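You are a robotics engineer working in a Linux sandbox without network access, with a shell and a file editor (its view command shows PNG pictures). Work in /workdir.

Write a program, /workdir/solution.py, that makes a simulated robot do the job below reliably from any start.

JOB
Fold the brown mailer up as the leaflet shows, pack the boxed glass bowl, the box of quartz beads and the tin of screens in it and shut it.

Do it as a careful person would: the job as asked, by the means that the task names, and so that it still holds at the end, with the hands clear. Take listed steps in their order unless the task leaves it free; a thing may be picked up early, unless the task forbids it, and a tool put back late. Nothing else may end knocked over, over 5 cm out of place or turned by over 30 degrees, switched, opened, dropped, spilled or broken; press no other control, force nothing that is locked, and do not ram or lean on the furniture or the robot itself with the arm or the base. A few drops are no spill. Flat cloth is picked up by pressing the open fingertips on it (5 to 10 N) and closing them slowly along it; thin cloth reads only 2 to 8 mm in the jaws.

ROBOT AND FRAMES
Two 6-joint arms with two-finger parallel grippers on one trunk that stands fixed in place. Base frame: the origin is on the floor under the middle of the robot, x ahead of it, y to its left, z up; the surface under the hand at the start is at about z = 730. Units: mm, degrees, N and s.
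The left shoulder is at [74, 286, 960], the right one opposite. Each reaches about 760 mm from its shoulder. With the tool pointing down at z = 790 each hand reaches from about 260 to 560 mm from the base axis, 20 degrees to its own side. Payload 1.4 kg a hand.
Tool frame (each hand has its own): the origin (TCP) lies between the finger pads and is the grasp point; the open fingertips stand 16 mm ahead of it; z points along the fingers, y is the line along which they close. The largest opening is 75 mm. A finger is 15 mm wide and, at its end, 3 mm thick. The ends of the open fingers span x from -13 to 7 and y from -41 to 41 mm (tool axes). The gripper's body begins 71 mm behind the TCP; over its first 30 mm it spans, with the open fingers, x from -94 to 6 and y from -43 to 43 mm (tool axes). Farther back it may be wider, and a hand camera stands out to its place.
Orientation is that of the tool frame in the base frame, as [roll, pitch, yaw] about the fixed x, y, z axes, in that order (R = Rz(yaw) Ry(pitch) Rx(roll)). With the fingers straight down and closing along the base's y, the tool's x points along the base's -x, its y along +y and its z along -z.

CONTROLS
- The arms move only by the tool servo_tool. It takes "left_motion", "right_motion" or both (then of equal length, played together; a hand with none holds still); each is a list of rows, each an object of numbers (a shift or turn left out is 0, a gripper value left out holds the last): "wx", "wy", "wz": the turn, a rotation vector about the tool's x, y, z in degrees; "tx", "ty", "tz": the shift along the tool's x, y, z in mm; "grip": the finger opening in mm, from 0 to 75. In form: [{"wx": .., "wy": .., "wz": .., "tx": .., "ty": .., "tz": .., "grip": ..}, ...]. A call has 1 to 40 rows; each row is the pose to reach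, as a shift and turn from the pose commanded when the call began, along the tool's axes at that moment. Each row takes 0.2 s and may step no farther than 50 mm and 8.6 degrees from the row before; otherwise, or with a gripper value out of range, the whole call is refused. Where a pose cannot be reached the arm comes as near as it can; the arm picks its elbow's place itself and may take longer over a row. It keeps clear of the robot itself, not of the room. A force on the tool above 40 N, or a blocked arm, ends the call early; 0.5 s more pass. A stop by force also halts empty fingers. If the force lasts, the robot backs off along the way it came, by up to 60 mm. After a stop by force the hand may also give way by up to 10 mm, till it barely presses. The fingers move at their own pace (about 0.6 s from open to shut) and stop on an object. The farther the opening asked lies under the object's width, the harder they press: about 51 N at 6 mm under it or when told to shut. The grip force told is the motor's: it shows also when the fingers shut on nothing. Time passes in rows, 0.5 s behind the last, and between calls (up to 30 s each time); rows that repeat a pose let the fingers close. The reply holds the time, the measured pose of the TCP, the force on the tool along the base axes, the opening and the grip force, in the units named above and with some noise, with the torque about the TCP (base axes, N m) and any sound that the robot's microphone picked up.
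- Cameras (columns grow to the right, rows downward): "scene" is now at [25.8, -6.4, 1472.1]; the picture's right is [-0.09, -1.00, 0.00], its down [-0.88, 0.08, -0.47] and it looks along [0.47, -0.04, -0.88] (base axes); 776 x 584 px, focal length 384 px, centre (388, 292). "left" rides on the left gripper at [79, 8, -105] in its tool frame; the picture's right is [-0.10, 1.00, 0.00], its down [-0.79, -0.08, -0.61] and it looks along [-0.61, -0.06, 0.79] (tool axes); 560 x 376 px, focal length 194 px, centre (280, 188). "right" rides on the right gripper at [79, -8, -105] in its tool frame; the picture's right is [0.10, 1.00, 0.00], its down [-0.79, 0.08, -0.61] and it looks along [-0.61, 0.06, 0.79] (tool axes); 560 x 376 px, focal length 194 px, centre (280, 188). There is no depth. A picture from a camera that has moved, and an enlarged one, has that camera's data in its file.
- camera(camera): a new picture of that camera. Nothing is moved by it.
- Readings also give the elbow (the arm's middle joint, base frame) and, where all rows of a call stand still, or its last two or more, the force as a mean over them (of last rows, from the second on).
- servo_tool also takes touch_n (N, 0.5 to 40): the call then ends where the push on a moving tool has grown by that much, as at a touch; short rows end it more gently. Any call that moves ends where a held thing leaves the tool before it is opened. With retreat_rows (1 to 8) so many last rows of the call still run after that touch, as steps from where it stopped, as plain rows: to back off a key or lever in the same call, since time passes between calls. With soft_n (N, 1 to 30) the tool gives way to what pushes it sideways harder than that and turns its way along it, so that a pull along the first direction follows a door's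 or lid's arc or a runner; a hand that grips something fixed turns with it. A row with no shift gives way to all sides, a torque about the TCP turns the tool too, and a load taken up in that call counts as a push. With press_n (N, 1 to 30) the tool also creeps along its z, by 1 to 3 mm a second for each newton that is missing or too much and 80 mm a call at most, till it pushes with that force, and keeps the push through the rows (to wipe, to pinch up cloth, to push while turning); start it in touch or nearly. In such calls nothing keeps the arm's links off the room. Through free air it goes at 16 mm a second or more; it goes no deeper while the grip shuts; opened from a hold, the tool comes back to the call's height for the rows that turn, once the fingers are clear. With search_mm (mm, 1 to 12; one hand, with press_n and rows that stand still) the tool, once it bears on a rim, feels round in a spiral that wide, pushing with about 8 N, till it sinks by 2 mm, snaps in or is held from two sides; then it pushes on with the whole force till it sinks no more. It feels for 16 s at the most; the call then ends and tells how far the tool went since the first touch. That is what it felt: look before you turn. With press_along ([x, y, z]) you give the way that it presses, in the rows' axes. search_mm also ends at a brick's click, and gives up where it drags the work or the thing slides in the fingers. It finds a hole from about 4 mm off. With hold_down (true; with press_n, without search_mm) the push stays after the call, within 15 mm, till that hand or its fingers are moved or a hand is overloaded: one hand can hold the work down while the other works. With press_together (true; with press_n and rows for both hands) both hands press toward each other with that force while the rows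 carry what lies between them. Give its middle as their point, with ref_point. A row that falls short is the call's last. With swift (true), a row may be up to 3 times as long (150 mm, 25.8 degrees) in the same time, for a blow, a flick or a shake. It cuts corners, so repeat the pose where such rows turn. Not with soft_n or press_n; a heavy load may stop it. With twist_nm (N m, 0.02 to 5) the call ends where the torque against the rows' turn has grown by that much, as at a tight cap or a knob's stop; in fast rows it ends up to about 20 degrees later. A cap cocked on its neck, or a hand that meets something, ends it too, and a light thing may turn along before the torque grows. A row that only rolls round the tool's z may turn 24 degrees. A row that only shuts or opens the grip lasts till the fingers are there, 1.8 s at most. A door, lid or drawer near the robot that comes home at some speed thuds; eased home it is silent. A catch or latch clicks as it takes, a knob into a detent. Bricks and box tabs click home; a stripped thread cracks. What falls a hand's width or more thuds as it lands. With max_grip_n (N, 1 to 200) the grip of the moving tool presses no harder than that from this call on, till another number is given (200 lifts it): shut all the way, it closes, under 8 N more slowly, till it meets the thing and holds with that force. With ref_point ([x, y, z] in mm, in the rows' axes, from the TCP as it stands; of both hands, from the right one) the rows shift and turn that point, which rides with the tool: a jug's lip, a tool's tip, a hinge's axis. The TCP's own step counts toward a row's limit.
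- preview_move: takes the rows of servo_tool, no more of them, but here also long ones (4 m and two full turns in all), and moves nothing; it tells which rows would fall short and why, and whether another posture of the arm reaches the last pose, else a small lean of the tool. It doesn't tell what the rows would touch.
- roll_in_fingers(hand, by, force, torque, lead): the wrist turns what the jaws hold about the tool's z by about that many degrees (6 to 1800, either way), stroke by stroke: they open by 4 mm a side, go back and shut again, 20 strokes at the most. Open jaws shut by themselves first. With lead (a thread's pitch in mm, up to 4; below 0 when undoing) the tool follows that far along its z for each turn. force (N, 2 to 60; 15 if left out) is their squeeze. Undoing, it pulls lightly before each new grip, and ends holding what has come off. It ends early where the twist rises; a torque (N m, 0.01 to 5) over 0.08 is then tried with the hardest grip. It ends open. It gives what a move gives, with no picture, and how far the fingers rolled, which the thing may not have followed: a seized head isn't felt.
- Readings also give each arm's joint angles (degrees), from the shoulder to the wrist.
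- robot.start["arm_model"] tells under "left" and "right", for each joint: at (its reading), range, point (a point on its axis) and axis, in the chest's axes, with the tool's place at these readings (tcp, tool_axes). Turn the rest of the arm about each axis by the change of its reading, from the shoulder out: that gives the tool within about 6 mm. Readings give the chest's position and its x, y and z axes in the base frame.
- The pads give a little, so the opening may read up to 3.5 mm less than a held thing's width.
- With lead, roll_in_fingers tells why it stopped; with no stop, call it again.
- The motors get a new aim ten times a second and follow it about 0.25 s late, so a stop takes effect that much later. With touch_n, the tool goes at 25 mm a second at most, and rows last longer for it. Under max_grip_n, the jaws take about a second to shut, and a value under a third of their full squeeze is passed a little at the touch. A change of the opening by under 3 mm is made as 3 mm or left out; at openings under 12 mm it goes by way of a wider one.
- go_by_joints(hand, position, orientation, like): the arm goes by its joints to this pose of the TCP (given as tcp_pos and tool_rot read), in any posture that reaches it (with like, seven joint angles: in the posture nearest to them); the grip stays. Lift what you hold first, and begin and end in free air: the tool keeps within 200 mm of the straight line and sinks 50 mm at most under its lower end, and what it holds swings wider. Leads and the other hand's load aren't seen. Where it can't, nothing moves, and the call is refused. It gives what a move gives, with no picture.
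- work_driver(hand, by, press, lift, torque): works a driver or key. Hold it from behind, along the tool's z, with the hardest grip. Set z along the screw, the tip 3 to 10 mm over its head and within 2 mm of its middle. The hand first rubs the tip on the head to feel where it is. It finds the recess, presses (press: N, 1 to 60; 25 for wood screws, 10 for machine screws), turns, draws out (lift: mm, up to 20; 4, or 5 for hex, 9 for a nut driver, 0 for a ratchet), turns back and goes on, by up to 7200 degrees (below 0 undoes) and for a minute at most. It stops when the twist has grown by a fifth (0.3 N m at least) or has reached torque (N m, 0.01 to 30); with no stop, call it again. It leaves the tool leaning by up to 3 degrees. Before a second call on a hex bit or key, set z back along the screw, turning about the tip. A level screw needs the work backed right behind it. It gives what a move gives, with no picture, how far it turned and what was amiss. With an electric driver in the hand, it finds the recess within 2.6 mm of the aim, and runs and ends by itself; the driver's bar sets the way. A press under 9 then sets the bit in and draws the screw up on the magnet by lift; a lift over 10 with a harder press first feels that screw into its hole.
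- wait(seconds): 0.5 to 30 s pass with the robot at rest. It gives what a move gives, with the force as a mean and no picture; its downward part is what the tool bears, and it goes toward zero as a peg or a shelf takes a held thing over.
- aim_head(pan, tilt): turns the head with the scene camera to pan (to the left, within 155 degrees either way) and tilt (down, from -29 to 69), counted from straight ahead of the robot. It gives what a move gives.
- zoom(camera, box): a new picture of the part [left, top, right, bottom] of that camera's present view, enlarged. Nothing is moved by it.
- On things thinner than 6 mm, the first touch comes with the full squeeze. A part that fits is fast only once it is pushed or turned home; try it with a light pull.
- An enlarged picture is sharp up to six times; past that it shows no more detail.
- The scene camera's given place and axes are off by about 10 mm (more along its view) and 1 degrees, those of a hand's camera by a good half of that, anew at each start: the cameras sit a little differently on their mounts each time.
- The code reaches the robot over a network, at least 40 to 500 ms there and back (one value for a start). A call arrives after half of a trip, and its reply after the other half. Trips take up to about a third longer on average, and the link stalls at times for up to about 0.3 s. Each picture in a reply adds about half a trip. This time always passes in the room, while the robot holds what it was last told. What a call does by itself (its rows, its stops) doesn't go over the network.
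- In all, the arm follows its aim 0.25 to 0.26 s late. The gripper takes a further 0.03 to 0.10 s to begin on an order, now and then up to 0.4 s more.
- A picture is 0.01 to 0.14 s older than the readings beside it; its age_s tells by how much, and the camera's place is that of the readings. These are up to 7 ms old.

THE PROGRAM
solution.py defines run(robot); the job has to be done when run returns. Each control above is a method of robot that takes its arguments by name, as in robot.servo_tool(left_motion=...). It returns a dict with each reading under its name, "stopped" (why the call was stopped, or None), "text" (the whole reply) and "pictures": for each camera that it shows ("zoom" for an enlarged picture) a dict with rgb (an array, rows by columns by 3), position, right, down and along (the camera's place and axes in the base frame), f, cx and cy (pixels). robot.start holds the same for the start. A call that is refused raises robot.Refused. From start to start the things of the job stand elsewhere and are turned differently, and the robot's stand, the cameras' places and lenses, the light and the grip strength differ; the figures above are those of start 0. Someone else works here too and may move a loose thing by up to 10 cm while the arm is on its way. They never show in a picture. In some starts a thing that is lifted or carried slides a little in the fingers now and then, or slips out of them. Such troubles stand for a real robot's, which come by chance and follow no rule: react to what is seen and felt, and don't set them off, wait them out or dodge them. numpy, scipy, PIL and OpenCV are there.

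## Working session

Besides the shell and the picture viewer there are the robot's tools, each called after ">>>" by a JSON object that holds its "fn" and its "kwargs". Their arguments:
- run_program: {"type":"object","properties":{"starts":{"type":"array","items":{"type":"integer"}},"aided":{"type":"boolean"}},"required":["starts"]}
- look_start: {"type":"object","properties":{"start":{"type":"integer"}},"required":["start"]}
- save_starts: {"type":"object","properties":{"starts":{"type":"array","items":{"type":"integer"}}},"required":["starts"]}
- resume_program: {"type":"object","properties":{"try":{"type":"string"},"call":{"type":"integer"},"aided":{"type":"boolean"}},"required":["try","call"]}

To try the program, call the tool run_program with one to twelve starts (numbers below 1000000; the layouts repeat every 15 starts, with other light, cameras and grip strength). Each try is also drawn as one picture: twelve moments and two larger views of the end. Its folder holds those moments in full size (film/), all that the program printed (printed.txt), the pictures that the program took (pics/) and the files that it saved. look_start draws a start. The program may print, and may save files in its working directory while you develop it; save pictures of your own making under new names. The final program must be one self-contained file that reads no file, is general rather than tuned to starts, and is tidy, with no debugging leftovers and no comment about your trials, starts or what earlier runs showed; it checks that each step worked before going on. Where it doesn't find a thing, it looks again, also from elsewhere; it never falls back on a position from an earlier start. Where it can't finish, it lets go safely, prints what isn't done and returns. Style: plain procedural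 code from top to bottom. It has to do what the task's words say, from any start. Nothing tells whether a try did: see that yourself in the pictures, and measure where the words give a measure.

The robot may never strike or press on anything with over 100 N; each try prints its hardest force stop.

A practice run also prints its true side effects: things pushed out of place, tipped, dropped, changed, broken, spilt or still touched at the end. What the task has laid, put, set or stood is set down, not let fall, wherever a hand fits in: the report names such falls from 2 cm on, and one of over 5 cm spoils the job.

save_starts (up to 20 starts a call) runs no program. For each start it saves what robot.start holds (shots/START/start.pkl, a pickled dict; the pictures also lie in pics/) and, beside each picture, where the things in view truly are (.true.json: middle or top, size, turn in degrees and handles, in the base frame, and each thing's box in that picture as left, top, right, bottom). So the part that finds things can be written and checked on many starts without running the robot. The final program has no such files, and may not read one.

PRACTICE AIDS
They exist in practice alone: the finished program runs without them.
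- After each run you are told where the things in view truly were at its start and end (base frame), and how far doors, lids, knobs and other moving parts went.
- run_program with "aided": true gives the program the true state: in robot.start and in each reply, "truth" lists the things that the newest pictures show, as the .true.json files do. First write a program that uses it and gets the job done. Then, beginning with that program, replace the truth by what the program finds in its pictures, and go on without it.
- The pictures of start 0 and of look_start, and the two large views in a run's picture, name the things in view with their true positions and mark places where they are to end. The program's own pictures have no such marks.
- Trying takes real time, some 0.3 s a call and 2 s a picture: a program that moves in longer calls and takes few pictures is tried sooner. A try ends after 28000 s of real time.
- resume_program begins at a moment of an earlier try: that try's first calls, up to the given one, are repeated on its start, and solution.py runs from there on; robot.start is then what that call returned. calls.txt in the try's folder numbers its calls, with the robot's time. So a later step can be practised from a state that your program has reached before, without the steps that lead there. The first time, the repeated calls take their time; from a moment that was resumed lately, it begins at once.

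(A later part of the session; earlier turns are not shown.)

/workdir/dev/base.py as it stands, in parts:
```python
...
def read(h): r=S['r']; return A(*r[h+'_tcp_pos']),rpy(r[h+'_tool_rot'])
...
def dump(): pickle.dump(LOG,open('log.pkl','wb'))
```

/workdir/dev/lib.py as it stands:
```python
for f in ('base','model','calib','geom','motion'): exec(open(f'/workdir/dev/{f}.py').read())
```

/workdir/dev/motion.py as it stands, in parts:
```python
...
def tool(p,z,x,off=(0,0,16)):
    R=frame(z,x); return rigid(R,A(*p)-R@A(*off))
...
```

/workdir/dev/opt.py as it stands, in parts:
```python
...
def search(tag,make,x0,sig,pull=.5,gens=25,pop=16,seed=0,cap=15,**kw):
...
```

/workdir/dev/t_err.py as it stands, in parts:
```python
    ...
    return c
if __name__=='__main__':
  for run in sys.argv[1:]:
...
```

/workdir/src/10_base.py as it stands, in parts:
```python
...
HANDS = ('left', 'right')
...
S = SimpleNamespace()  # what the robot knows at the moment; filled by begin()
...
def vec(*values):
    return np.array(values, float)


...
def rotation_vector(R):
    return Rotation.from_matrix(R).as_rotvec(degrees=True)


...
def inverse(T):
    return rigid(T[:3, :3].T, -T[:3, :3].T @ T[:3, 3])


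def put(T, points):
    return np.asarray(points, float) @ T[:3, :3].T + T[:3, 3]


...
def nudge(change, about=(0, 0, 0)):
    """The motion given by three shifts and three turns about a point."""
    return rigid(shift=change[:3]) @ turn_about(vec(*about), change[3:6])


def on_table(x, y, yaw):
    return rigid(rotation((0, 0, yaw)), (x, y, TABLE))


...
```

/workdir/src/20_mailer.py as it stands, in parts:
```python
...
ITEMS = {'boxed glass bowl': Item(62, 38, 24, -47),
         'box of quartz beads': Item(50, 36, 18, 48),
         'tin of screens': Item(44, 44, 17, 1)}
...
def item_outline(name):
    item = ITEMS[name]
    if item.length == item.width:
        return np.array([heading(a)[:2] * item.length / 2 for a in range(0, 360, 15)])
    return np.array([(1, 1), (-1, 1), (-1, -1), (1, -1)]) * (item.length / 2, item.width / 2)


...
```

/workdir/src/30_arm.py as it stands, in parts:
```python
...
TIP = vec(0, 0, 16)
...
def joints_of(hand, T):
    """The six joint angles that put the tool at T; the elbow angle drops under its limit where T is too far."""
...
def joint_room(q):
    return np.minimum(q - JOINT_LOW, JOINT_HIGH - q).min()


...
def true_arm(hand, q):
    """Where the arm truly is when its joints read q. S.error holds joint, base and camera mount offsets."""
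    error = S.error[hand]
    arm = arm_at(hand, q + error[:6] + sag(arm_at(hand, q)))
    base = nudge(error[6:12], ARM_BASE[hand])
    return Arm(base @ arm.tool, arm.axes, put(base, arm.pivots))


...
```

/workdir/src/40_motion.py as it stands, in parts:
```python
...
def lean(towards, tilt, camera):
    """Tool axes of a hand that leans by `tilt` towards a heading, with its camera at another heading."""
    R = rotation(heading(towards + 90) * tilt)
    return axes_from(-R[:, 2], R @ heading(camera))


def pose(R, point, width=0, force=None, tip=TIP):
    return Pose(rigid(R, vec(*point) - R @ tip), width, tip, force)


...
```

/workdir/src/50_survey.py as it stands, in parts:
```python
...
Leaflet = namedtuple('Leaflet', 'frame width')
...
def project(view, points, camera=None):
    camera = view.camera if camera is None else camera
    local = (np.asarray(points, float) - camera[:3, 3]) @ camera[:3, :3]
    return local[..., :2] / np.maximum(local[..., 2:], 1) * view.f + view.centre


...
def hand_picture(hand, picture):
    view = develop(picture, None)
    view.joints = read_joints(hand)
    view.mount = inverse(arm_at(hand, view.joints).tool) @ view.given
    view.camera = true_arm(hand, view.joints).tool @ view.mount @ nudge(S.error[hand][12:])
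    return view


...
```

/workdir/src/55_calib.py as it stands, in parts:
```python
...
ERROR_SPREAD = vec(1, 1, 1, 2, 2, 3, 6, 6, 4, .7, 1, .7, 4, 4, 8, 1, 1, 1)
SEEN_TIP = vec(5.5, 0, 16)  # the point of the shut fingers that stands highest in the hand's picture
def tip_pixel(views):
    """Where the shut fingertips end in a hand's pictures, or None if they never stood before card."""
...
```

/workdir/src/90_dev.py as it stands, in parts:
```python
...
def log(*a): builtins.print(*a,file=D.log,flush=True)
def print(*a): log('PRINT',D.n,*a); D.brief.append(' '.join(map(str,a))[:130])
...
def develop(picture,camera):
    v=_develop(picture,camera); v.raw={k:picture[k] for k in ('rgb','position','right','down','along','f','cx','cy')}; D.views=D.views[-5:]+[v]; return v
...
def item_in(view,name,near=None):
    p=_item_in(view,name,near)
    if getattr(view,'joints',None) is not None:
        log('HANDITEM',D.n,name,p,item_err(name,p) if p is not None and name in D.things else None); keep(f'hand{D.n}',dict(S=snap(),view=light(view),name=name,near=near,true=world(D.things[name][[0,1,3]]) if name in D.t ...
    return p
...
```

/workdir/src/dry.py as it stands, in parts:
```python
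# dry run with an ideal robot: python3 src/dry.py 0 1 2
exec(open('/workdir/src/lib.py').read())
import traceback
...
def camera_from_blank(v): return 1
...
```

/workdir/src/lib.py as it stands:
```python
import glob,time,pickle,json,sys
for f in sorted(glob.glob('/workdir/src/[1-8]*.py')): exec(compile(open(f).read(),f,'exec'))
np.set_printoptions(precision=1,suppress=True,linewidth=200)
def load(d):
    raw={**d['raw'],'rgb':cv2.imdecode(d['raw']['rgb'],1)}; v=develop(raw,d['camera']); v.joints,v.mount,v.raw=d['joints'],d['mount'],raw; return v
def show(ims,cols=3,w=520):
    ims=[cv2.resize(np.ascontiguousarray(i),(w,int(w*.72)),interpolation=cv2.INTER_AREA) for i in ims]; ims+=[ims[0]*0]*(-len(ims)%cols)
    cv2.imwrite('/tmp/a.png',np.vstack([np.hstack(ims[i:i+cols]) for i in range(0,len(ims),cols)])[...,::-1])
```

```bash
cd /workdir; sed -n 9,32p dev/seq.py | cut -c1-420; grep -n "def hold(" -A8 dev/motion.py | cut -c1-300;  grep -n "def lp(" -A10 dev/motion.py | cut -c1-300
```

```text
def prise(h,W,n,N,top,step):
    for attempt in range(5):
        do(h,[W(0,7,8),W(0,7,0,(0,0,-4))]); go(**{h:W(0,F=n*N+(0,0,-3)),OTHER[h]:brace(OTHER[h],-n*N/2)},step=5)
        for lo,a in ((0,top/3),(top/3,top)):
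            path=[W(t,F=n*N) for t in np.linspace(lo,a,5)[1:]]; do(h,path,step=step)
            ok=(tip(h)-put(path[-1][0],path[-1][2]))@n<14
            say_(a,h)
            if not ok: break
        say_(f'prise {a:.0f} {ok}',h)
        if ok:
            call('wait',seconds=3); do(h,[W(t,ramp(t,0,8,top/2,8,top,0)) for t in np.linspace(top,0,7)[:-1]]); go(**{h:W(0,8,1),OTHER[h]:brace(OTHER[h],0)}); say_('rest',h); return True
        do(h,[W(a,0,10),W(a,12,10),W(0,12,20)]); S['B']=truth_frame()
    raise Done('prise')
def back_wall():
    hold('right',(-28,-70),-124,52,-57,12)
    n=A(-.945,-.326,0)
    def W(a,gap=0,up=0,F=None):
        p=on('wingL',{'back':a},(227,115),-1.5)-n*(2.5+gap)+(0,0,up-1.5)
        az=ramp(a,35,134,80,90)
        return lp(p,az,ramp(a,35,27,135,38),az,F=F,edge=7)
    hop('left',W(0,7,50)); prise('left',W,n,7,33,3)
    F=lambda a:n*ramp(a,30,6,60,3,135,1.3)+(0,0,ramp(a,90,0,135,-1.3))
    go(left=W(6,0,-15,F(0)),step=5); go(left=[W(a,0,-15,F(a)) for a in range(9,135,4)],step=8); say_('over','left')
    call('wait',seconds=10); go(left=[W(a,0,-15) for a in range(130,60,-10)]+[moved(W(70,5),(10,70,20))]); say_('off','left'); standby('left')
101:def hold(h,p,az,tilt,spin,N=14,w=0):
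102-    H=lambda z,F=None:lowest((*p,z),az,tilt,spin,w,F)
103-    hop(h,H(70)); do(h,[H(12),H(3)]); do(h,H(3,(0,0,-N)),step=5); S['held',h]=H; S['weight',h]=N; clear(h,[H(3)[0]],'hold')
104-def unhold(h,z=60):
105-    H=S['held',h]; do(h,[H(5),H(10)],step=5); do(h,H(z))
106-import traceback
107-_call2=call
108-def call(name,**kw):
109-    r=_call2(name,**kw); S.setdefault('ang',{}).update(true_angles()); b=box_truth(r); o=S.get('seenb')
76:def lp(p,az,tilt,spin,w=0,out=None,F=None,deep=0,edge=0):
77-    """the hand stands toward az from the tip, tilted so far from the vertical; spin is where its camera points"""
78-    R=rot((-sind(az),cosd(az),0),tilt); R=frame(R@A(0,0,-1),R@A(cosd(spin),sind(spin),0))
79-    off=A(edge,0 if out is None else np.sign(R[:,1]@A(*out))*w/2,16-deep)
80-    return rigid(R,A(*p)-R@off),w,off,F
81-def on(panel,a,p,d=0):
82-    """a point of the flat blank where the fold takes it, d off its outer face"""
83-    return put(fold(a)[panel],(p[0],p[1],-d))
84-def where(B): return A(*B[:2,3],np.degrees(np.arctan2(B[1,0],B[0,0])))
85-def both(f): return {h:f(s) for h,s in (('left',1),('right',-1))}
86-def ramp(t,*pairs): return np.interp(t,pairs[0::2],pairs[1::2])
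```

```bash
cd /workdir; cat > src/sum.py <<'EOF'
import sys,glob,re
run=sys.argv[1]; mode=sys.argv[2] if len(sys.argv)>2 else 'bad'
for f in sorted(glob.glob(f'/workdir/runs/{run}_*/log.txt')):
    L=open(f).read().split('\n'); print('==',f.split('/')[3], 'looks',sum(l.startswith('LOOK') for l in L),'wrong',sum('WRONG' in l for l in L)); what=''
    for l in L:
        if l.startswith('STEP'): what=' '.join(l.split(' clock')[0].split()[2:])
        if mode=='bad' and (l.startswith(('STOP','REFUSED','PRINT','THING','Trace')) or (l.startswith('TRY') and not l.startswith('TRY 1') and 'back wall' not in l)): print('  ',re.sub(r' +',' ',l)[:150])
        if mode=='look' and 'WRONG' in l: print('  ',what[:22],re.sub(r' +',' ',l[5:].replace('WRONG ',''))[:150])
        if mode not in('bad','look') and re.search(mode,l): print('  ',re.sub(r' +',' ',l)[:150])
EOF
python3 src/sum.py 083 bad
```

```text
== 083_start15 looks 8 wrong 0
   PRINT 260 Not done: could not raise the back wall, nor do what follows it.
== 083_start16 looks 29 wrong 4
   PRINT 72 While trying to set the tin of screens aside: the tin of screens is not where it was seen
   TRY 2 set the tin of screens aside
   PRINT 94 While trying to set the tin of screens aside: the tin of screens is not where it was seen
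   TRY 3 set the tin of screens aside
   THING MOVED 107 tin of screens [ 254. -45. 739. -123. 0.] [ 259. -47. 739. -124. 0.] pick_up:1593<set_aside:1628<get_ready:1810
   PRINT 133 While trying to set the boxed glass bowl aside: the boxed glass bowl is not where it was seen
   TRY 2 set the boxed glass bowl aside
   PRINT 155 While trying to set the boxed glass bowl aside: the boxed glass bowl is not where it was seen
   TRY 3 set the boxed glass bowl aside
   PRINT 177 While trying to set the boxed glass bowl aside: the boxed glass bowl is not where it was seen
   TRY 2 move the mailer
   THING MOVED 479 mailer leaflet [ 580. -273. 863. -88. 0.] [ 591. -266. 863. -90. 0.] pick_up:1578<pack:1647<pack_items:1859
   THING MOVED 552 box of quartz beads [399. 34. 742. 0. 0.] [403. 34. 742. 0. 0.] shut_lid:1733<close_mailer:1872
   THING MOVED 553 box of quartz beads [403. 34. 742. 0. 0.] [387. 37. 742. 4. 0.] shut_lid:1737<close_mailer:1872
   PRINT 562 The mailer is folded, packed and shut.
== 083_start17 looks 10 wrong 0
   THING MOVED 71 tin of screens [433. 16. 739. 64. 0.] [434. 19. 738. 64. 0.] pick_up:1593<set_aside:1628<get_ready:1810
   THING MOVED 84 box of quartz beads [ 413. -118. 739. -29. 0.] [482. -93. 739. -33. 0.] pick_up:1578<set_aside:1628<get_ready:1810
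   THING MOVED 85 box of quartz beads [482. -93. 739. -33. 0.] [496. -88. 739. -33. 0.] wait:369<hand_view:663<pick_up:1579
   PRINT 310 Not done: could not raise the back wall, nor do what follows it.
== 083_start18 looks 37 wrong 3
   TRY 2 crease the front wall
   TRY 3 crease the front wall
   TRY 2 move the mailer
   TRY 2 move the mailer
   TRY 2 move the mailer
   TRY 2 move the mailer
   PRINT 593 The mailer is folded, packed and shut.
== 083_start19 looks 11 wrong 0
   PRINT 72 While trying to set the box of quartz beads aside: the box of quartz beads is not where it was seen
   TRY 2 set the box of quartz beads aside
   PRINT 143 While trying to slide the blank within reach: there is no room to raise the back wall
   TRY 2 slide the blank within reach
   PRINT 147 While trying to slide the blank within reach: there is no room to raise the back wall
   TRY 3 slide the blank within reach
   PRINT 152 While trying to slide the blank within reach: there is no room to raise the back wall
   TRY 4 slide the blank within reach
   PRINT 157 While trying to slide the blank within reach: there is no room to raise the back wall
   TRY 5 slide the blank within reach
   PRINT 162 While trying to slide the blank within reach: there is no room to raise the back wall
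   TRY 6 slide the blank within reach
   PRINT 167 While trying to slide the blank within reach: there is no room to raise the back wall
   PRINT 172 Not done: could not slide the blank within reach, nor do what follows it.
== 083_start20 looks 8 wrong 0
   PRINT 259 Not done: could not raise the back wall, nor do what follows it.
== 083_start22 looks 25 wrong 3
   PRINT 66 While trying to set the box of quartz beads aside: the box of quartz beads is not where it was seen
   TRY 2 set the box of quartz beads aside
   TRY 2 slide the blank within reach
   PRINT 511 The mailer is folded, packed and shut.
== 083_start23 looks 21 wrong 3
   THING MOVED 350 tin of screens [ 455. -393. 739. -169. 0.] [ 452. -392. 739. -169. 0.] pick_up:1593<pack:1647<pack_items:1859
   PRINT 427 The mailer is folded, packed and shut.
== 083_start24 looks 25 wrong 1
   TRY 2 fold the right ears in
   PRINT 487 The mailer is folded, packed and shut.
== 083_start26 looks 11 wrong 0
   PRINT 75 While trying to set the tin of screens aside: the tin of screens is not where it was seen
   TRY 2 set the tin of screens aside
   PRINT 100 While trying to set the tin of screens aside: the tin of screens is not where it was seen
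   TRY 3 set the tin of screens aside
   PRINT 125 While trying to set the tin of screens aside: the tin of screens is not where it was seen
   PRINT 340 Not done: could not raise the back wall, nor do what follows it.
== 083_start27 looks 24 wrong 1
   PRINT 91 While trying to set the box of quartz beads aside: the box of quartz beads is not where it was seen
   TRY 2 set the box of quartz beads aside
   PRINT 113 While trying to set the box of quartz beads aside: the box of quartz beads is not where it was seen
   TRY 3 set the box of quartz beads aside
   PRINT 135 While trying to set the box of quartz beads aside: the box of quartz beads is not where it was seen
   PRINT 449 While trying to pack the box of quartz beads: the box of quartz beads is not where it was seen
   TRY 2 pack the box of quartz beads
   PRINT 471 While trying to pack the box of quartz beads: the box of quartz beads is not where it was seen
   TRY 3 pack the box of quartz beads
   PRINT 493 While trying to pack the box of quartz beads: the box of quartz beads is not where it was seen
   TRY 4 pack the box of quartz beads
   PRINT 515 While trying to pack the box of quartz beads: the box of quartz beads is not where it was seen
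   PRINT 521 Not done: could not pack the box of quartz beads, nor do what follows it.
== 083_start29 looks 7 wrong 0
   PRINT 255 Not done: could not raise the back wall, nor do what follows it.
```

```bash
cd /workdir; python3 src/sum.py 083 look | grep -v "wrong 0"; cat > /tmp/h.py <<'EOF'
import re,glob
for f in sorted(glob.glob('/workdir/runs/083_*/log.txt')):
    o=[];p=[]
    for l in open(f):
        m=re.findall(r'\[(.*?)\]',l)
        if l.startswith('HANDITEM'): o.append(l.split()[2][:4]+(':%d,%d'%tuple(round(float(x)) for x in m[1].split()[:2]) if len(m)>1 else ':None'))
        if l.startswith('ITEM') and len(m)>1: p.append(l.split()[2][:4]+':%d,%d,%d'%tuple(round(float(x)) for x in m[1].split()))
    u=lambda a:' '.join(dict.fromkeys(a))
    print(f.split('/')[3][9:],'HAND',u(o)[:150]); print('    HEAD',u(p)[:170])
EOF
python3 /tmp/h.py
```

```text
== 083_start16 looks 29 wrong 4
   lock the right side wa 19 401 e [-0.7 0.9 0.3] front=88+65 back=90+0 Lfe=87+0 Lbe=82+0 Lo=15+1 Rfe=90+2 Rbe=90-2 Ro=90+0 Rt=88+5 Ri=91+2 1s 
   lock the left side wal 21 433 e [ 1.1 0.5 -0.6] front=89-1 back=89+1 Lfe=90-3 Lbe=90-7 Lo=90+1 Lt=90+9 Li=89+5 1s 
   fold the right wing 27 532 e [-0.7 0.7 -0.7] Lw=91+0 Rw=91-104 0s 
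   fold the tuck flap 28 548 e [-0.2 1. 0.1] lid=1-1 tuck=44+9 Lw=91-0 Rw=91-1 1s 
== 083_start18 looks 37 wrong 3
   crease the front wall 8 195 e [ 0.4 0.5 -0.4] front=-9-6 back=74-0 0s 
   crease the left side w 20 343 e [ 2.2 0.2 -0. ] front=88-26 back=72+2 Lfe=86+4 Lbe=82-1 Lo=15-2 Rfe=87+1 Rbe=79+1 1s 
   shut the lid 37 593 e [ 0.2 1. -0.2] lid=92+6 tuck=88+2 Lw=92+0 Rw=91+1 1s 
== 083_start22 looks 25 wrong 3
   fold the right ears in 12 280 e [ 0.9 0.8 -0.1] front=83-16 back=65+1 Lfe=-13+5 Rfe=90+0 Rbe=84-0 1s 
   lock the left side wal 17 384 e [2.8 0.9 0.5] front=89-2 back=89+1 Lfe=90-0 Lbe=90-7 Lo=90+0 Lt=90+6 Li=90+8 1s 
   shut the lid 25 511 e [ 1.9 1. -0.3] lid=91+7 tuck=89+1 Lw=91-0 Rw=91+1 1s 
== 083_start23 looks 21 wrong 3
   crease the front wall 5 144 e [ 1.2 -0.7 0. ] front=0-37 back=80+3 0s 
   fold the right ears in 8 194 e [ 1.1 -0.2 -0.3] front=82-15 back=67+2 Lfe=-14+2 Rfe=90-0 Rbe=82-0 1s 
   lock the left side wal 13 299 e [ 2. -0.7 0. ] front=89-2 back=89+1 Lfe=90-5 Lbe=90-8 Lo=90-0 Lt=88+6 Li=91+7 1s 
== 083_start24 looks 25 wrong 1
   move the mailer 11 247 e [-0.3 0.1 -0. ] front=80+18 back=74+2 Lfe=-9-3 Rfe=91+2 Rbe=85+0 0s 
== 083_start27 looks 24 wrong 1
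   lock the left side wal 18 407 e [2.8 0.4 0.2] front=89-3 back=89+1 Lfe=90-4 Lbe=90-8 Lo=90+0 Lt=90+6 Li=90+7 1s 
15 HAND boxe:0,0
    HEAD boxe:1,1,0 box:3,1,0 tin:2,2,0 boxe:2,1,0 boxe:3,3,0
16 HAND tin:-4,10 tin:-12,13 tin:-8,10 tin:-12,12 tin:-3,11 boxe:None boxe:-12,-4 boxe:-10,-4 boxe:-1,-1 box:-5,0 tin:-6,2
    HEAD boxe:-1,1,0 box:-2,2,-1 tin:-1,2,0 boxe:0,1,0 boxe:1,0,-1 box:-1,2,-1 box:2,1,0 tin:4,-2,0
17 HAND tin:-8,5 tin:-6,5 box:-12,2 box:-4,0 boxe:-5,2
    HEAD boxe:-2,1,0 box:-1,1,0 tin:0,1,0 tin:-1,2,0 box:-1,2,0 boxe:0,3,-1
18 HAND tin:2,2 boxe:3,3 box:4,1 boxe:-1,2 box:-1,0 tin:0,-2
    HEAD boxe:-1,1,0 box:-1,2,0 tin:0,2,0 tin:-1,2,0 boxe:-1,2,0 box:0,2,0 box:-1,2,-1 boxe:2,1,0 box:2,1,0 tin:2,1,0
19 HAND box:-8,7 box:-7,6 box:-8,6 box:-3,2 boxe:-2,3 tin:-2,3
    HEAD boxe:0,2,0 box:1,1,0 tin:1,2,0 box:1,4,0 boxe:1,4,0 tin:2,4,0
20 HAND tin:0,-3
    HEAD boxe:-2,2,-1 box:-3,1,0 tin:-2,-1,0 tin:-4,1,0
22 HAND box:-7,-12 box:-6,-12 box:-6,-11 box:0,3 boxe:-1,1 tin:-1,0 boxe:6,-2 box:2,1 tin:3,-8
    HEAD boxe:1,1,0 box:2,1,1 tin:2,2,0 box:2,1,0 box:2,2,0 boxe:2,1,0 tin:2,1,0 boxe:3,2,0
23 HAND boxe:2,3 boxe:0,-1 box:1,0 tin:-2,10
    HEAD boxe:0,2,0 box:0,1,0 tin:0,2,0 boxe:0,1,0 boxe:1,0,0 box:2,0,0 tin:6,-4,0
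24 HAND boxe:-2,1 tin:-6,-8 tin:-2,1 boxe:-2,-1 box:-8,2 tin:-4,-5
    HEAD boxe:-2,2,-1 box:-4,2,-1 tin:-3,1,0 boxe:-4,2,-1 tin:-4,1,0 boxe:0,2,-1 box:0,1,0 tin:0,1,0
26 HAND tin:12,6 tin:12,7 tin:12,5 boxe:2,-2
    HEAD boxe:4,0,0 box:5,1,0 tin:3,1,0 boxe:4,0,1
27 HAND boxe:2,3 box:-2,-15 box:0,-15 box:-1,-15 box:-3,-15 box:-3,-14 box:-1,-16 box:-4,-14 box:-2,-16 tin:-1,0 boxe:3,-1 box:-1,-14
    HEAD boxe:0,1,0 box:0,2,0 tin:1,1,0 boxe:1,1,0 boxe:2,0,0
29 HAND tin:-5,4
    HEAD boxe:-3,2,0 box:-2,2,0 tin:-2,1,0 tin:-3,2,0
```

```bash
cd /workdir; cat > /tmp/v.py <<'EOF'
exec(open('/workdir/src/lib.py').read())
ims=[]
for st,k in ((27,1),(16,0),(26,0),(22,0),(16,11),(19,0)):
    f=sorted(glob.glob(f'/workdir/runs/083_start{st}/hand*.pkl'),key=lambda f:int(f.split('hand')[1][:-4]))[k]; d=pickle.load(open(f,'rb')); v=load(d['view']); S.__dict__.update(d['S']); S.leaflet=Leaflet(*S.leaflet)
    im=v.raw['rgb'].copy(); n=d['name']; p=item_in(v,n,d['near'])
    for pl,c in ((d['true'],(255,0,0)),(p,(0,0,255))):
        if pl is not None: cv2.polylines(im,[np.int32(project(v,put(on_table(*pl),np.insert(item_outline(n),2,ITEMS[n].height,axis=1))))],True,c,1)
    print(st,n,d['true'],v.joints,S.error['right'])
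    ims.append(im[120:,130:430])
show(ims,3,450)
EOF
python3 /tmp/v.py
```

```text
27 box of quartz beads [ 270.6 -109.4 -178.4] [ 39.4  10.9 135.1  18.8  19.1 -50.5] [-0.8  0.3  0.5  1.2 -0.7 -0.7 -0.7 -0.8 -0.1 -0.4 -1.4 -0.4 -1.3 -4.6  1.6  0.4  0.3  0.1]
16 tin of screens [ 264.2  -37.6 -121.4] [ 51.7  14.7 133.4   8.7   6.3  -7.1] [ 0.2  2.1 -3.9  4.  -1.9 -4.2  3.9  2.4  1.1  0.7 -0.1 -0.  -2.5  0.7  0.7  0.8 -0.4  0.3]
26 tin of screens [ 501.8 -179.7 -151.8] [ 18.5  51.2  70.   57.2 -19.4  81.4] [-0.1 -1.8  4.  -3.4 -1.2  0.1 -3.3 -2.1 -1.  -0.7 -1.4  0.   0.4 -2.6 -1.2 -0.5  1.  -0.4]
22 box of quartz beads [274.8 -48.2 153.2] [ 49.   15.3 130.5   8.9   9.7 -13.4] [-0.5  1.1 -1.   4.1 -3.3 -0.6  1.6  1.4 -0.5 -0.1 -1.2 -0.3 -2.7 -6.7  3.5  0.3 -0.   0.5]
16 boxed glass bowl [ 415.8 -130.4  -20.4] [ 28.3  27.1 113.4  22.8 -14.8  50.8] [ 0.2  2.1 -3.9  4.  -1.9 -4.2  3.9  2.4  1.1  0.7 -0.1 -0.  -2.5  0.7  0.7  0.8 -0.4  0.3]
19 box of quartz beads [332.4   1.6  45.2] [ 50.8  39.3  90.6  51.5 -20.9  98.9] [ 0.3 -0.1  1.2  0.  -0.2 -2.7  0.3  3.3 -0.2  0.1 -0.8  0.1  2.8 -2.8  7.3 -0.  -0.8  1.5]
```

View /tmp/a.png

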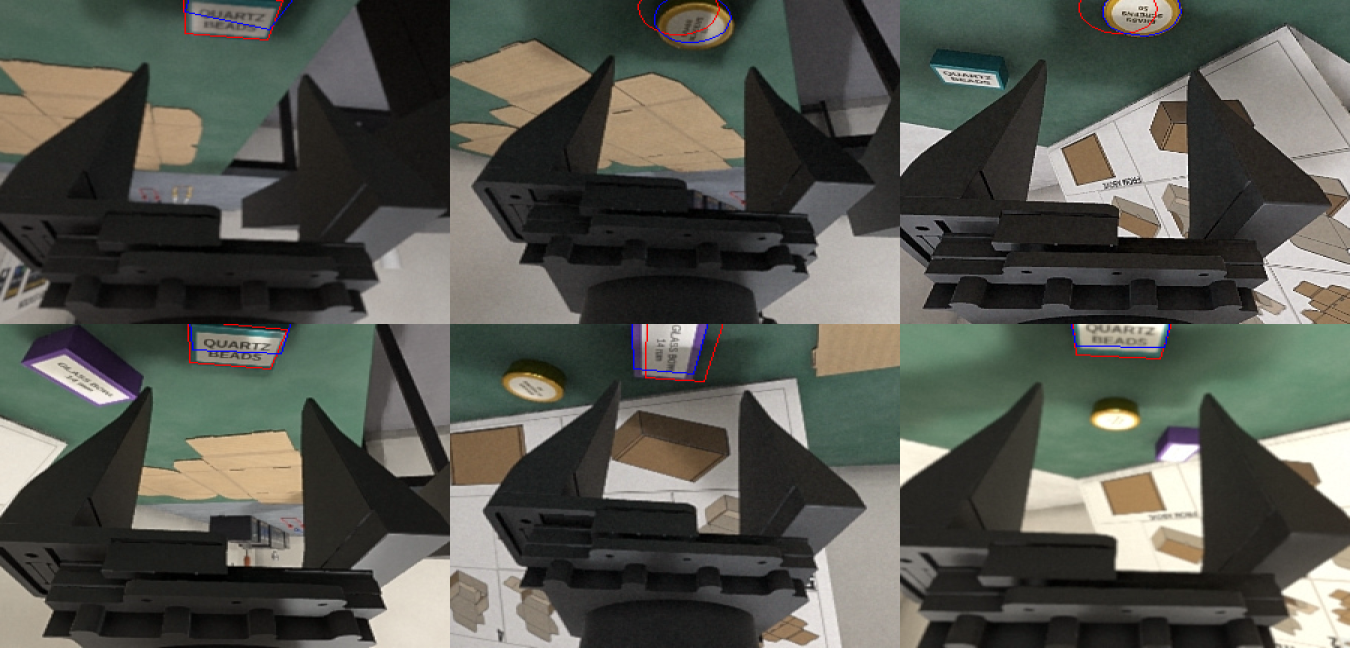

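```bash
cd /workdir; sed -i 's/im\[120:,130:430\]/im[40:170,190:370]/; /print(st,n/d' /tmp/v.py; python3 /tmp/v.py; grep -h CALIB runs/083_start{16,26,18,27}/log.txt | cut -c1-80; cat > /tmp/e.py <<'EOF'
exec(open('/workdir/src/lib.py').read())
for f in sorted(glob.glob('/workdir/runs/083_*/look01.pkl')):
    g=sorted(glob.glob(f.replace('01','*')))[-1]
    a,b=[pickle.load(open(x,'rb'))['S']['error'] for x in (f,g)]
    print(f[-13:-11],'R1',a['right'][:6],'R2',b['right'][:6],'L2',b['left'][:6])
EOF
python3 /tmp/e.py
```

```text
CALIB 11 [1, 0] [420.6 193.2   4.6] [407.  172.8   4.1] 0s
CALIB 29 [7, 0] [415.3 189.6   7.4] [406.8 173.    4. ] 1s
CALIB 33 [7, 1] [414.3 188.4   6.9] [407. 173.   4.] 1s
CALIB 51 [7, 7] [411.2 184.4   5.6] [407.  172.8   4.1] 2s
CALIB 207 [12, 7] [362.2 138.7   6.5] [369.  144.6   7. ] 2s
CALIB 223 [12, 12] [362.9 138.    6.4] [369.  144.6   7. ] 2s
CALIB 11 [1, 0] [450.7  98.2 -32.3] [452.6 122.  -32.2] 0s
CALIB 29 [7, 0] [445.7 101.4 -34.9] [452.6 122.  -32.2] 1s
CALIB 33 [7, 1] [445.5 102.6 -34.5] [452.7 122.  -32. ] 1s
CALIB 51 [7, 7] [447.7 105.3 -33.8] [452.6 122.  -32.2] 2s
CALIB 175 [12, 7] [366.  163.9   4.7] [368.8 170.    4.8] 3s
CALIB 194 [12, 12] [364.1 171.3   5.2] [368.8 170.    4.8] 2s
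CALIB 11 [1, 0] [458.8 259.8  -1.8] [480.4 261.   -2. ] 0s
CALIB 29 [7, 0] [466.3 259.4  -2.9] [480.4 261.   -2. ] 1s
CALIB 33 [7, 1] [468.4 260.   -2.4] [480.3 261.   -2. ] 1s
CALIB 51 [7, 7] [470.4 261.1  -2.1] [480.4 261.   -2. ] 2s
CALIB 136 [12, 7] [410.8 213.6   9.3] [404.  214.2   9.7] 3s
CALIB 152 [12, 12] [411.4 212.3   9.2] [404.1 214.1   9.7] 3s
CALIB 11 [1, 0] [414.9 211.9   0.3] [397.8 228.   -0.1] 0s
CALIB 29 [7, 0] [407.9 214.1  -1.9] [397.8 228.    0. ] 1s
CALIB 33 [7, 1] [403.9 215.4  -1.7] [398. 228.   0.] 1s
CALIB 51 [7, 7] [401.7 217.4  -1.4] [397.8 228.    0. ] 2s
CALIB 186 [12, 7] [358.5 191.9   6. ] [365.8 192.1   6.3] 2s
CALIB 202 [12, 12] [357.4 192.3   6.1] [366. 192.   6.] 3s
15 R1 [-0.4  0.1  0.5  0.5  0.  -0.6] R2 [-0.4  0.   0.6  0.4  0.2 -1.4] L2 [-0.5 -0.1  0.3 -2.3  0.4  0.2]
16 R1 [ 0.2  2.1 -3.9  4.  -1.9 -4.2] R2 [-0.2  0.2  0.6  2.5 -1.4 -2.8] L2 [-0.1 -0.1  0.2  0.3 -1.6 -6. ]
17 R1 [ 0.1 -1.2  2.3 -2.7  1.4  1.5] R2 [ 0.2 -0.1  0.1 -1.5  1.3  1.2] L2 [ 0.6 -0.   0.3  0.9 -1.2 -1.6]
18 R1 [ 0.2 -1.6  1.2 -0.1  0.5  1.5] R2 [-0.5  0.2  0.3 -0.   0.4  1.6] L2 [-0.6  0.7  0.4 -2.9  1.9  1.4]
19 R1 [ 0.3 -0.1  1.2  0.  -0.2 -2.7] R2 [ 0.3 -0.1  1.2  0.  -0.2 -2.7] L2 [-0.3  0.1  1.   0.1  2.4  1.7]
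20 R1 [ 0.5 -0.5  0.4 -0.1 -0.1  2.9] R2 [ 0.2  0.4  0.1 -0.2 -0.1  1.6] L2 [ 0.2  0.5  0.3  0.6 -0.1 -1. ]
22 R1 [-0.5  1.1 -1.   4.1 -3.3 -0.6] R2 [-0.3  0.2 -0.9  4.5 -3.4  0.4] L2 [-0.9 -0.3  0.1 -2.9 -1.6 -1.2]
23 R1 [-0.2 -0.   0.5 -0.6  1.3 -0.7] R2 [-0.2 -0.2  0.7 -0.6  1.3 -0.7] L2 [ 0.   0.2  0.6 -0.9  0.2 -2.3]
24 R1 [-0.4 -0.2  0.6 -0.7  1.1  0.9] R2 [-0.3 -0.2  0.5 -0.6  1.1  0.8] L2 [-0.3 -1.  -0.  -1.4  1.2  1.7]
26 R1 [-0.1 -1.8  4.  -3.4 -1.2  0.1] R2 [ 0.7  0.4  0.8 -2.  -1.4 -1.1] L2 [ 0.2  0.5 -0.   2.2  0.5  1.2]
27 R1 [-0.8  0.3  0.5  1.2 -0.7 -0.7] R2 [ 0.2  0.3  0.4  1.4 -0.7 -0.2] L2 [ 0.2 -0.4  0.4  1.6 -0.7 -0.1]
29 R1 [-0.2  0.4  0.2 -0.6 -0.6 -2.8] R2 [-0.4  0.3  0.3 -0.6 -0.5 -2.6] L2 [-0.2  0.2  0.1 -3.3 -1.  -4.3]
```

View /tmp/a.png

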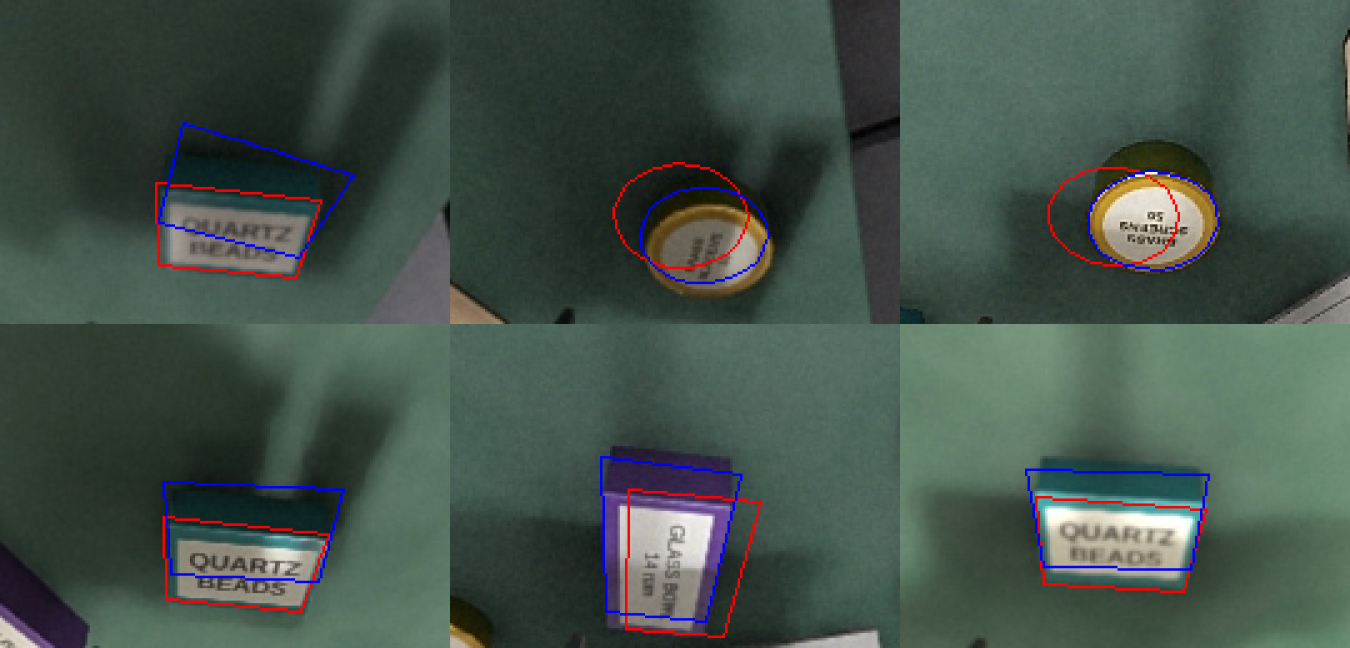

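```bash
cd /workdir; ls runs/083_start16/pics | head -12 | tr '\n' ' '; ls runs/083_start16/pics | wc -l; cat runs/083_start16/pics/$(ls runs/083_start16/pics | grep "left.json" | head -1) | tr -d ' \n' | cut -c1-400; echo; grep -n "camera\|zoom" runs/083_start16/calls.txt | head -20 | cut -d: -f2 | tr '\n' ';'
```

```text
000_left.json 000_left.png 000_right.json 000_right.png 000_scene.json 000_scene.png 008_scene.json 008_scene.png 009_zoom.json 009_zoom.png 010_zoom.json 010_zoom.png 236
{"position":[217.8,162.8,1090.3],"right":[0.1018,0.9948,0.0014],"down":[0.7844,-0.0811,0.6149],"along":[0.6118,-0.0615,-0.7886],"f":194.1,"cx":280.0,"cy":188.0,"age_s":0.096}

6 12.0 s camera;7 12.8 s zoom;8 13.2 s zoom;11 17.7 s camera;14 22.9 s camera;17 27.5 s camera;20 34.7 s camera;23 40.3 s camera;26 45.6 s camera;29 50.0 s camera;33 63.0 s camera;36 70.1 s camera;39 75.2 s camera;42 79.7 s camera;45 83.8 s camera;48 90.6 s camera;51 98.5 s camera;53 105.2 s zoom;54 105.5 s zoom;55 105.8 s zoom;
```

```bash
cd /workdir; cat > /tmp/c0.py <<'EOF'
exec(open('/workdir/src/lib.py').read())
import re
from PIL import Image
st0=pickle.load(open('/workdir/shots/0/start.pkl','rb')); S.reply=st0; S.error={h:np.zeros(18) for h in HANDS}
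mount={h:hand_picture(h,st0['pictures'][h]).mount for h in HANDS}
out={}
for d in sorted(glob.glob('/workdir/runs/083_*'))[int(sys.argv[1])::2]:
    cal=[(int(l.split()[1]),vec(*map(float,re.findall(r'\[(.*?)\]',l)[2].split()))) for l in open(d+'/log.txt') if l.startswith('CALIB')]
    fin=pickle.load(open(sorted(glob.glob(d+'/look*.pkl'))[-1],'rb'))['S']['error']; S.error=fin
    views={h:[] for h in HANDS}
    for f in sorted(glob.glob(d+'/pics/*_left.json')+glob.glob(d+'/pics/*_right.json')):
        n=int(f.split('/')[-1][:3]); h=f[:-5].split('_')[-1]
        if n==0: continue
        if n<=cal[3][0]+2: b,k=cal[0][1],0
        elif len(cal)>4 and cal[4][0]-17<=n<=cal[5][0]+2: b,k=cal[4][1],1
        else: continue
        p=json.load(open(f)); p['rgb']=np.array(Image.open(f[:-5]+'.png').convert('RGB')); v=develop(p,None); v.mount=mount[h]; v.joints=joints_of(h,v.given@inverse(v.mount))
        v.camera=true_arm(h,v.joints).tool@v.mount@nudge(S.error[h][12:]); S.box=on_table(*b); c=camera_from_blank(v)
        if c is not None: v.camera=c; v.set=k; v.box=S.box; views[h].append(v)
    tips={h:tip_pixel(views[h]) for h in HANDS}
    out[d[-2:]]=({h:[dict(joints=v.joints,camera=v.camera,set=v.set,mount=v.mount,f=v.f,centre=v.centre,box=v.box) for v in views[h]] for h in HANDS},tips)
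    print(d[-2:],[len(v) for v in views.values()],tips)
pickle.dump(out,open(f'/tmp/cal{sys.argv[1]}.pkl','wb'))
EOF
python3 /tmp/c0.py 0 > /tmp/o0 & python3 /tmp/c0.py 1 > /tmp/o1; wait; cat /tmp/o0 /tmp/o1 | sed 's/array//g'
```

```text
15 [10, 3] {'left': ([274.8, 165.1]), 'right': ([283.9, 171.9])}
17 [8, 3] {'left': ([280.5, 155.2]), 'right': ([279.1, 171.5])}
19 [7, 3] {'left': ([275. , 168.1]), 'right': ([279.2, 170.2])}
22 [7, 2] {'left': ([286.6, 166.4]), 'right': ([283.2, 174. ])}
24 [8, 3] {'left': ([278.1, 164. ]), 'right': ([286.8, 170.5])}
27 [7, 3] {'left': ([283.4, 155.9]), 'right': ([281.1, 174.4])}
16 [7, 6] {'left': ([279.9, 174.2]), 'right': ([284.9, 167.8])}
18 [7, 3] {'left': ([278.6, 162. ]), 'right': ([288.4, 162. ])}
20 [10, 3] {'left': ([271. , 165.4]), 'right': ([272.5, 166.9])}
23 [10, 3] {'left': ([279.4, 159.1]), 'right': ([272.4, 160.2])}
26 [8, 4] {'left': ([276. , 166.1]), 'right': ([276.1, 170.8])}
29 [11, 3] {'left': ([278.4, 164.2]), 'right': ([279.3, 161.8])}
```

```bash
cd /workdir; python3 - <<'EOF'
s=open('/tmp/c0.py').read()
a=s.index("        if n<=cal[3][0]+2"); b=s.index("        p=json.load")
s=s[:a]+"""        if len(views[h])<7: b,k=cal[0][1],0
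        elif len(cal)>4 and len(views[h])<12 and (h=='left' or len(views['left'])==12): b,k=cal[4][1],1
        else: continue
"""+s[b:]
s=s.replace("for v in views.values()],tips)","for v in views.values()],end=' ')")
open('/tmp/c0.py','w').write(s)
EOF
python3 /tmp/c0.py 0 > /tmp/o0 & python3 /tmp/c0.py 1 > /tmp/o1; wait; cat /tmp/o0 /tmp/o1
cat > /tmp/c1.py <<'EOF'
exec(open('/workdir/src/lib.py').read())
C={**pickle.load(open('/tmp/cal0.pkl','rb')),**pickle.load(open('/tmp/cal1.pkl','rb'))}
def fit(V,tips,spread,free=True,w=5,nf=30,prior_soft=True):
    S.error={h:np.zeros(18) for h in HANDS}; mid=V['left'][0]['box'][:3,3]
    wc=lambda v:nudge(vec(v[0],v[1],0,0,0,v[2])*free,mid)
    @functools.lru_cache(16)
    def hm(h,values):
        e=S.error[h]=vec(*values[3:]); m=[]
        for v in V[h]:
            tool=true_arm(h,v['joints']).tool; ch=wc(values)@v['camera']@inverse(tool@v['mount']@nudge(e[12:])); m+=[put(ch,put(tool,TIP))-put(tool,TIP),w*rotation_vector(ch[:3,:3])]
        v=SimpleNamespace(**V[h][0]); m.append((project(v,SEEN_TIP,v.mount@nudge(e[12:]))-tips[h])*(2,1.5)); m=np.concatenate(m)
        p=e/spread*.6; soft=lambda m:m/np.sqrt((1+np.sqrt(1+m*m))/2)
        return np.r_[soft(p) if prior_soft else p,soft(m)]
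    r=least_squares(lambda v:np.r_[v[:3]/(40,40,3),hm('left',tuple(v[:21])),hm('right',(*v[:3],*v[21:]))],np.zeros(39),max_nfev=nf).x
    return {'left':r[3:21],'right':r[21:]},wc(r),{h:hm(h,tuple(r[:21] if h=='left' else (*r[:3],*r[21:])))[18:-2].reshape(-1,6) for h in HANDS}
if __name__=='__main__':
  for k in ('16','26','17'):
    V,t=C[k]; e,w,res=fit(V,t,ERROR_SPREAD,False); print(k,e['right']); print(np.c_[[v['joints'].round() for v in V['right']],res['right']])
EOF
python3 /tmp/c1.py
```

```text
15 [12, 12] 17 [12, 12] 19 [7, 7] 22 [12, 12] 24 [12, 12] 27 [12, 12] 16 [12, 12] 18 [12, 12] 20 [12, 12] 23 [12, 12] 26 [12, 12] 29 [12, 12] 16 [ 0.1  0.4  0.2  2.7 -1.4 -2.3 10.4  3.2 -2.7  0.2 -1.2  0.  -2.9 -0.1 -6.9  0.2 -0.4 -0.2]
[[  20.    40.    73.    53.    36.   -82.     0.2    0.5   -0.8   -0.2    0.1   -0.8]
 [  48.    51.    67.    49.   -13.   -24.    -0.1    0.1    0.5    0.2   -0.    -0.7]
 [  45.    69.    42.    61.    26.    20.    -1.1   -0.5    0.4   -0.2    0.1    0.5]
 [  27.    40.    99.    13.    33.    -0.    -1.2    1.2    0.3   -0.7    0.1    0.8]
 [  72.    56.    65.    61.   -34.   -95.     1.7   -0.3    0.4    1.2    0.5   -0.8]
 [  56.    45.    80.    30.    -1.    91.    -0.2    1.    -0.3   -0.2    0.2    0.7]
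 [  52.    15.   133.     9.     6.    -7.     1.6    1.2    0.2    0.2    0.6   -0.4]
 [  50.    40.    89.    24.    -6.  -102.     0.4   -1.2    0.1   -0.2   -0.5   -0.5]
 [  42.    16.   145.   -36.    -6.   -47.    -1.2    0.9   -0.5   -0.1   -0.1    1.2]
 [  47.    34.   123.   -31.    24.    13.     0.8   -1.5    0.4   -0.2   -0.4   -1. ]
 [  58.    54.    78.    -1.   -31.    45.     0.6   -0.9   -1.     0.7   -0.5    0.5]
 [  45.    67.    46.    55.    30.   105.    -1.2   -0.5   -0.1    0.    -1.1    1. ]]
26 [ 0.5  0.3  0.9 -2.1 -1.4 -1.4 -2.7  1.9  0.9  0.1 -1.5  0.2  1.1 -4.7  3.2 -0.5  0.6  0.1]
[[ 21.   37.   66.   69.    5.  -77.    0.5   0.1   1.4  -0.7  -0.2  -0.3]
 [ 50.   51.   85.   24.  -28.  -88.    0.7  -0.5   0.5   0.3   0.4  -0.2]
 [ 31.   37.  101.    4.    9.   -0.   -0.5  -0.1  -0.2  -0.3  -0.2   0.8]
 [ 40.   17.  142.  -21.    2.   41.    0.7  -0.5   0.2  -0.3   0.    0.2]
 [ 52.   46.   78.   55.  -18.   19.    0.9  -0.1   0.4   0.6   0.1  -0.3]
 [ 51.   65.   45.   72.  -22.   58.   -0.9   1.1  -0.1   0.4   0.2   0.6]
 [ 50.   62.   54.   50.   12.  102.   -0.9  -0.1  -0.2  -0.4   0.3   1. ]
 [ 43.   71.   34.   76.    2.  -22.   -1.4   1.   -0.3   0.7   0.   -0. ]
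 [ 65.   77.   42.   54.  -46.  -67.    0.2  -0.5   0.5  -0.1  -0.6  -1. ]
 [ 24.   42.   98.    5.   40.  -64.   -1.1   0.4  -0.7   0.2  -0.4   0.1]
 [ 45.   20.  140.  -30.   -9.  -45.    0.2   0.2  -0.4   0.6   0.2  -0.1]
 [ 58.   61.   64.   12.  -32.   46.    1.1  -0.6  -0.5  -0.1  -0.3  -1.6]]
17 [-0.3 -0.2  0.3 -1.6  1.3  2.  -7.1 -2.5 -0.5 -0.2 -0.8 -0.1  0.3 -2.6 -3.4  0.1  0.1 -0.7]
[[ 35.   53.   48.   44.   16.  -98.   -0.3   1.2   0.4  -0.9  -0.9  -0.2]
 [ 50.   63.   65.    5.   -7.  -34.   -0.6  -0.5  -0.2   1.2  -0.8   0.1]
 [ 49.   59.   64.   19.    5.   21.   -1.    0.8  -0.4   0.    0.6   0.5]
 [ 43.   67.   40.   45.   13.    1.   -0.9   1.1   0.2  -0.2   0.4   0.5]
 [ 58.   72.   49.   23.  -39.  -14.   -0.5  -0.5   0.2   0.7   0.3  -0.8]
 [ 64.   73.   35.   29.  -15.   49.    1.3  -1.2   0.3   0.5   0.1  -0.7]
 [ 66.   62.   52.   27.  -29.   25.    1.4  -0.5  -1.1   0.2   0.6  -1.2]
 [ 63.   70.   58.   24.  -42.  -98.   -1.   -0.6   0.8  -0.2  -0.1   0.4]
 [ 67.   36.  105.   11.  -42.    2.    1.3   0.   -0.5  -0.7  -0.3   0.4]
 [ 46.   36.  120.  -20.   26.  -10.    0.7   0.8  -0.5   0.8   0.2   1.4]
 [ 48.   50.   99.  -12.   30.   91.    0.6  -1.1   0.9  -1.5  -1.1  -0.8]
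 [ 59.   75.   32.   62.  -48.  104.   -0.3   0.6  -0.1  -0.    0.7  -0.1]]
```

```bash
cd /workdir; cat > /tmp/c2.py <<'EOF'
exec(open('/tmp/c1.py').read().split("if __name__")[0])
np.set_printoptions(precision=2)
ref={k:fit(V,t,ERROR_SPREAD,False)[0] for k,(V,t) in C.items() if k!='19'}
for h in HANDS:
    a=np.array([e[h] for e in ref.values()]); print(h,'mean',a.mean(0),'\n   std',a.std(0))
pickle.dump(ref,open('/tmp/ref.pkl','wb'))
EOF
python3 /tmp/c2.py
```

```text
left mean [ 0.04  0.02  0.23 -0.72 -0.16 -0.85 -1.29 -0.03 -1.07  0.12 -0.88  0.02 -0.23  2.52  0.9  -0.04  0.07 -0.21] 
   std [0.21 0.45 0.17 1.89 1.11 2.39 7.93 2.41 1.46 0.16 0.47 0.1  3.   4.16 7.73 0.34 0.31 0.45]
right mean [ 0.06  0.14  0.27  0.34 -0.3  -0.14  2.44  0.87 -1.61 -0.17 -1.15  0.03 -0.98 -1.04 -0.29  0.01  0.13 -0.15] 
   std [0.33 0.25 0.5  1.89 1.34 1.68 6.34 1.55 1.41 0.24 0.19 0.16 3.48 3.48 4.63 0.34 0.34 0.31]
```

```bash
cd /workdir; cat > /tmp/c3.py <<'EOF'
src=open('/tmp/c1.py').read().split("if __name__")[0].replace("p=e/spread*.6","p=(e-MEAN)/spread*.6")
exec(src)
ref=pickle.load(open('/tmp/ref.pkl','rb'))
S.error={h:np.zeros(18) for h in HANDS}
Q=[joints_of('right',pose(lean(a,22,a),(x,y,735)).frame) for x in (280,400,520) for y in (-50,-200,-380) for a in (100,140,180,220)]; Q=[q for q in Q if joint_room(q)>4]
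def tips_(e): S.error=e; return np.array([put(true_arm('right',q).tool,TIP) for q in Q])
NEW=vec(0,.1,.25,0,0,0, 0,0,-1.3, 0,-1.05,0, 0,0,0, 0,0,0),vec(.35,.4,.4,2,1.5,2.3, 5,2.5,1.8, .25,.35,.15, 3.5,4,6, .4,.4,.45)
for name,(MEAN,spread) in (('old',(0,ERROR_SPREAD)),('new',NEW)):
    o=[];z=[]
    for k in ref:
        V,t=C[k]; V7={h:V[h][:6] for h in HANDS}; e,w,res=fit(V7,t,spread,True,prior_soft=name=='old',nf=15); d=put(inverse(w),tips_(e))-tips_(ref[k]); o.append(np.linalg.norm(d[:,:2],axis=1).max()); z.append(np.abs(d[:,2]).max())
    print(name,np.array(o),np.array(z))
EOF
python3 /tmp/c3.py
```

```text
old [0.8 2.5 0.6 1.  2.9 2.4 4.1 2.6 0.8 4.3 1.3] [0.5 1.5 1.  0.1 1.9 0.8 3.2 1.4 0.4 2.  1.6]
new [0.6 1.8 3.  1.4 1.9 1.7 2.2 2.2 0.8 3.8 1.1] [0.5 1.  1.5 1.3 0.7 1.  1.7 1.1 0.9 1.3 0.7]
```

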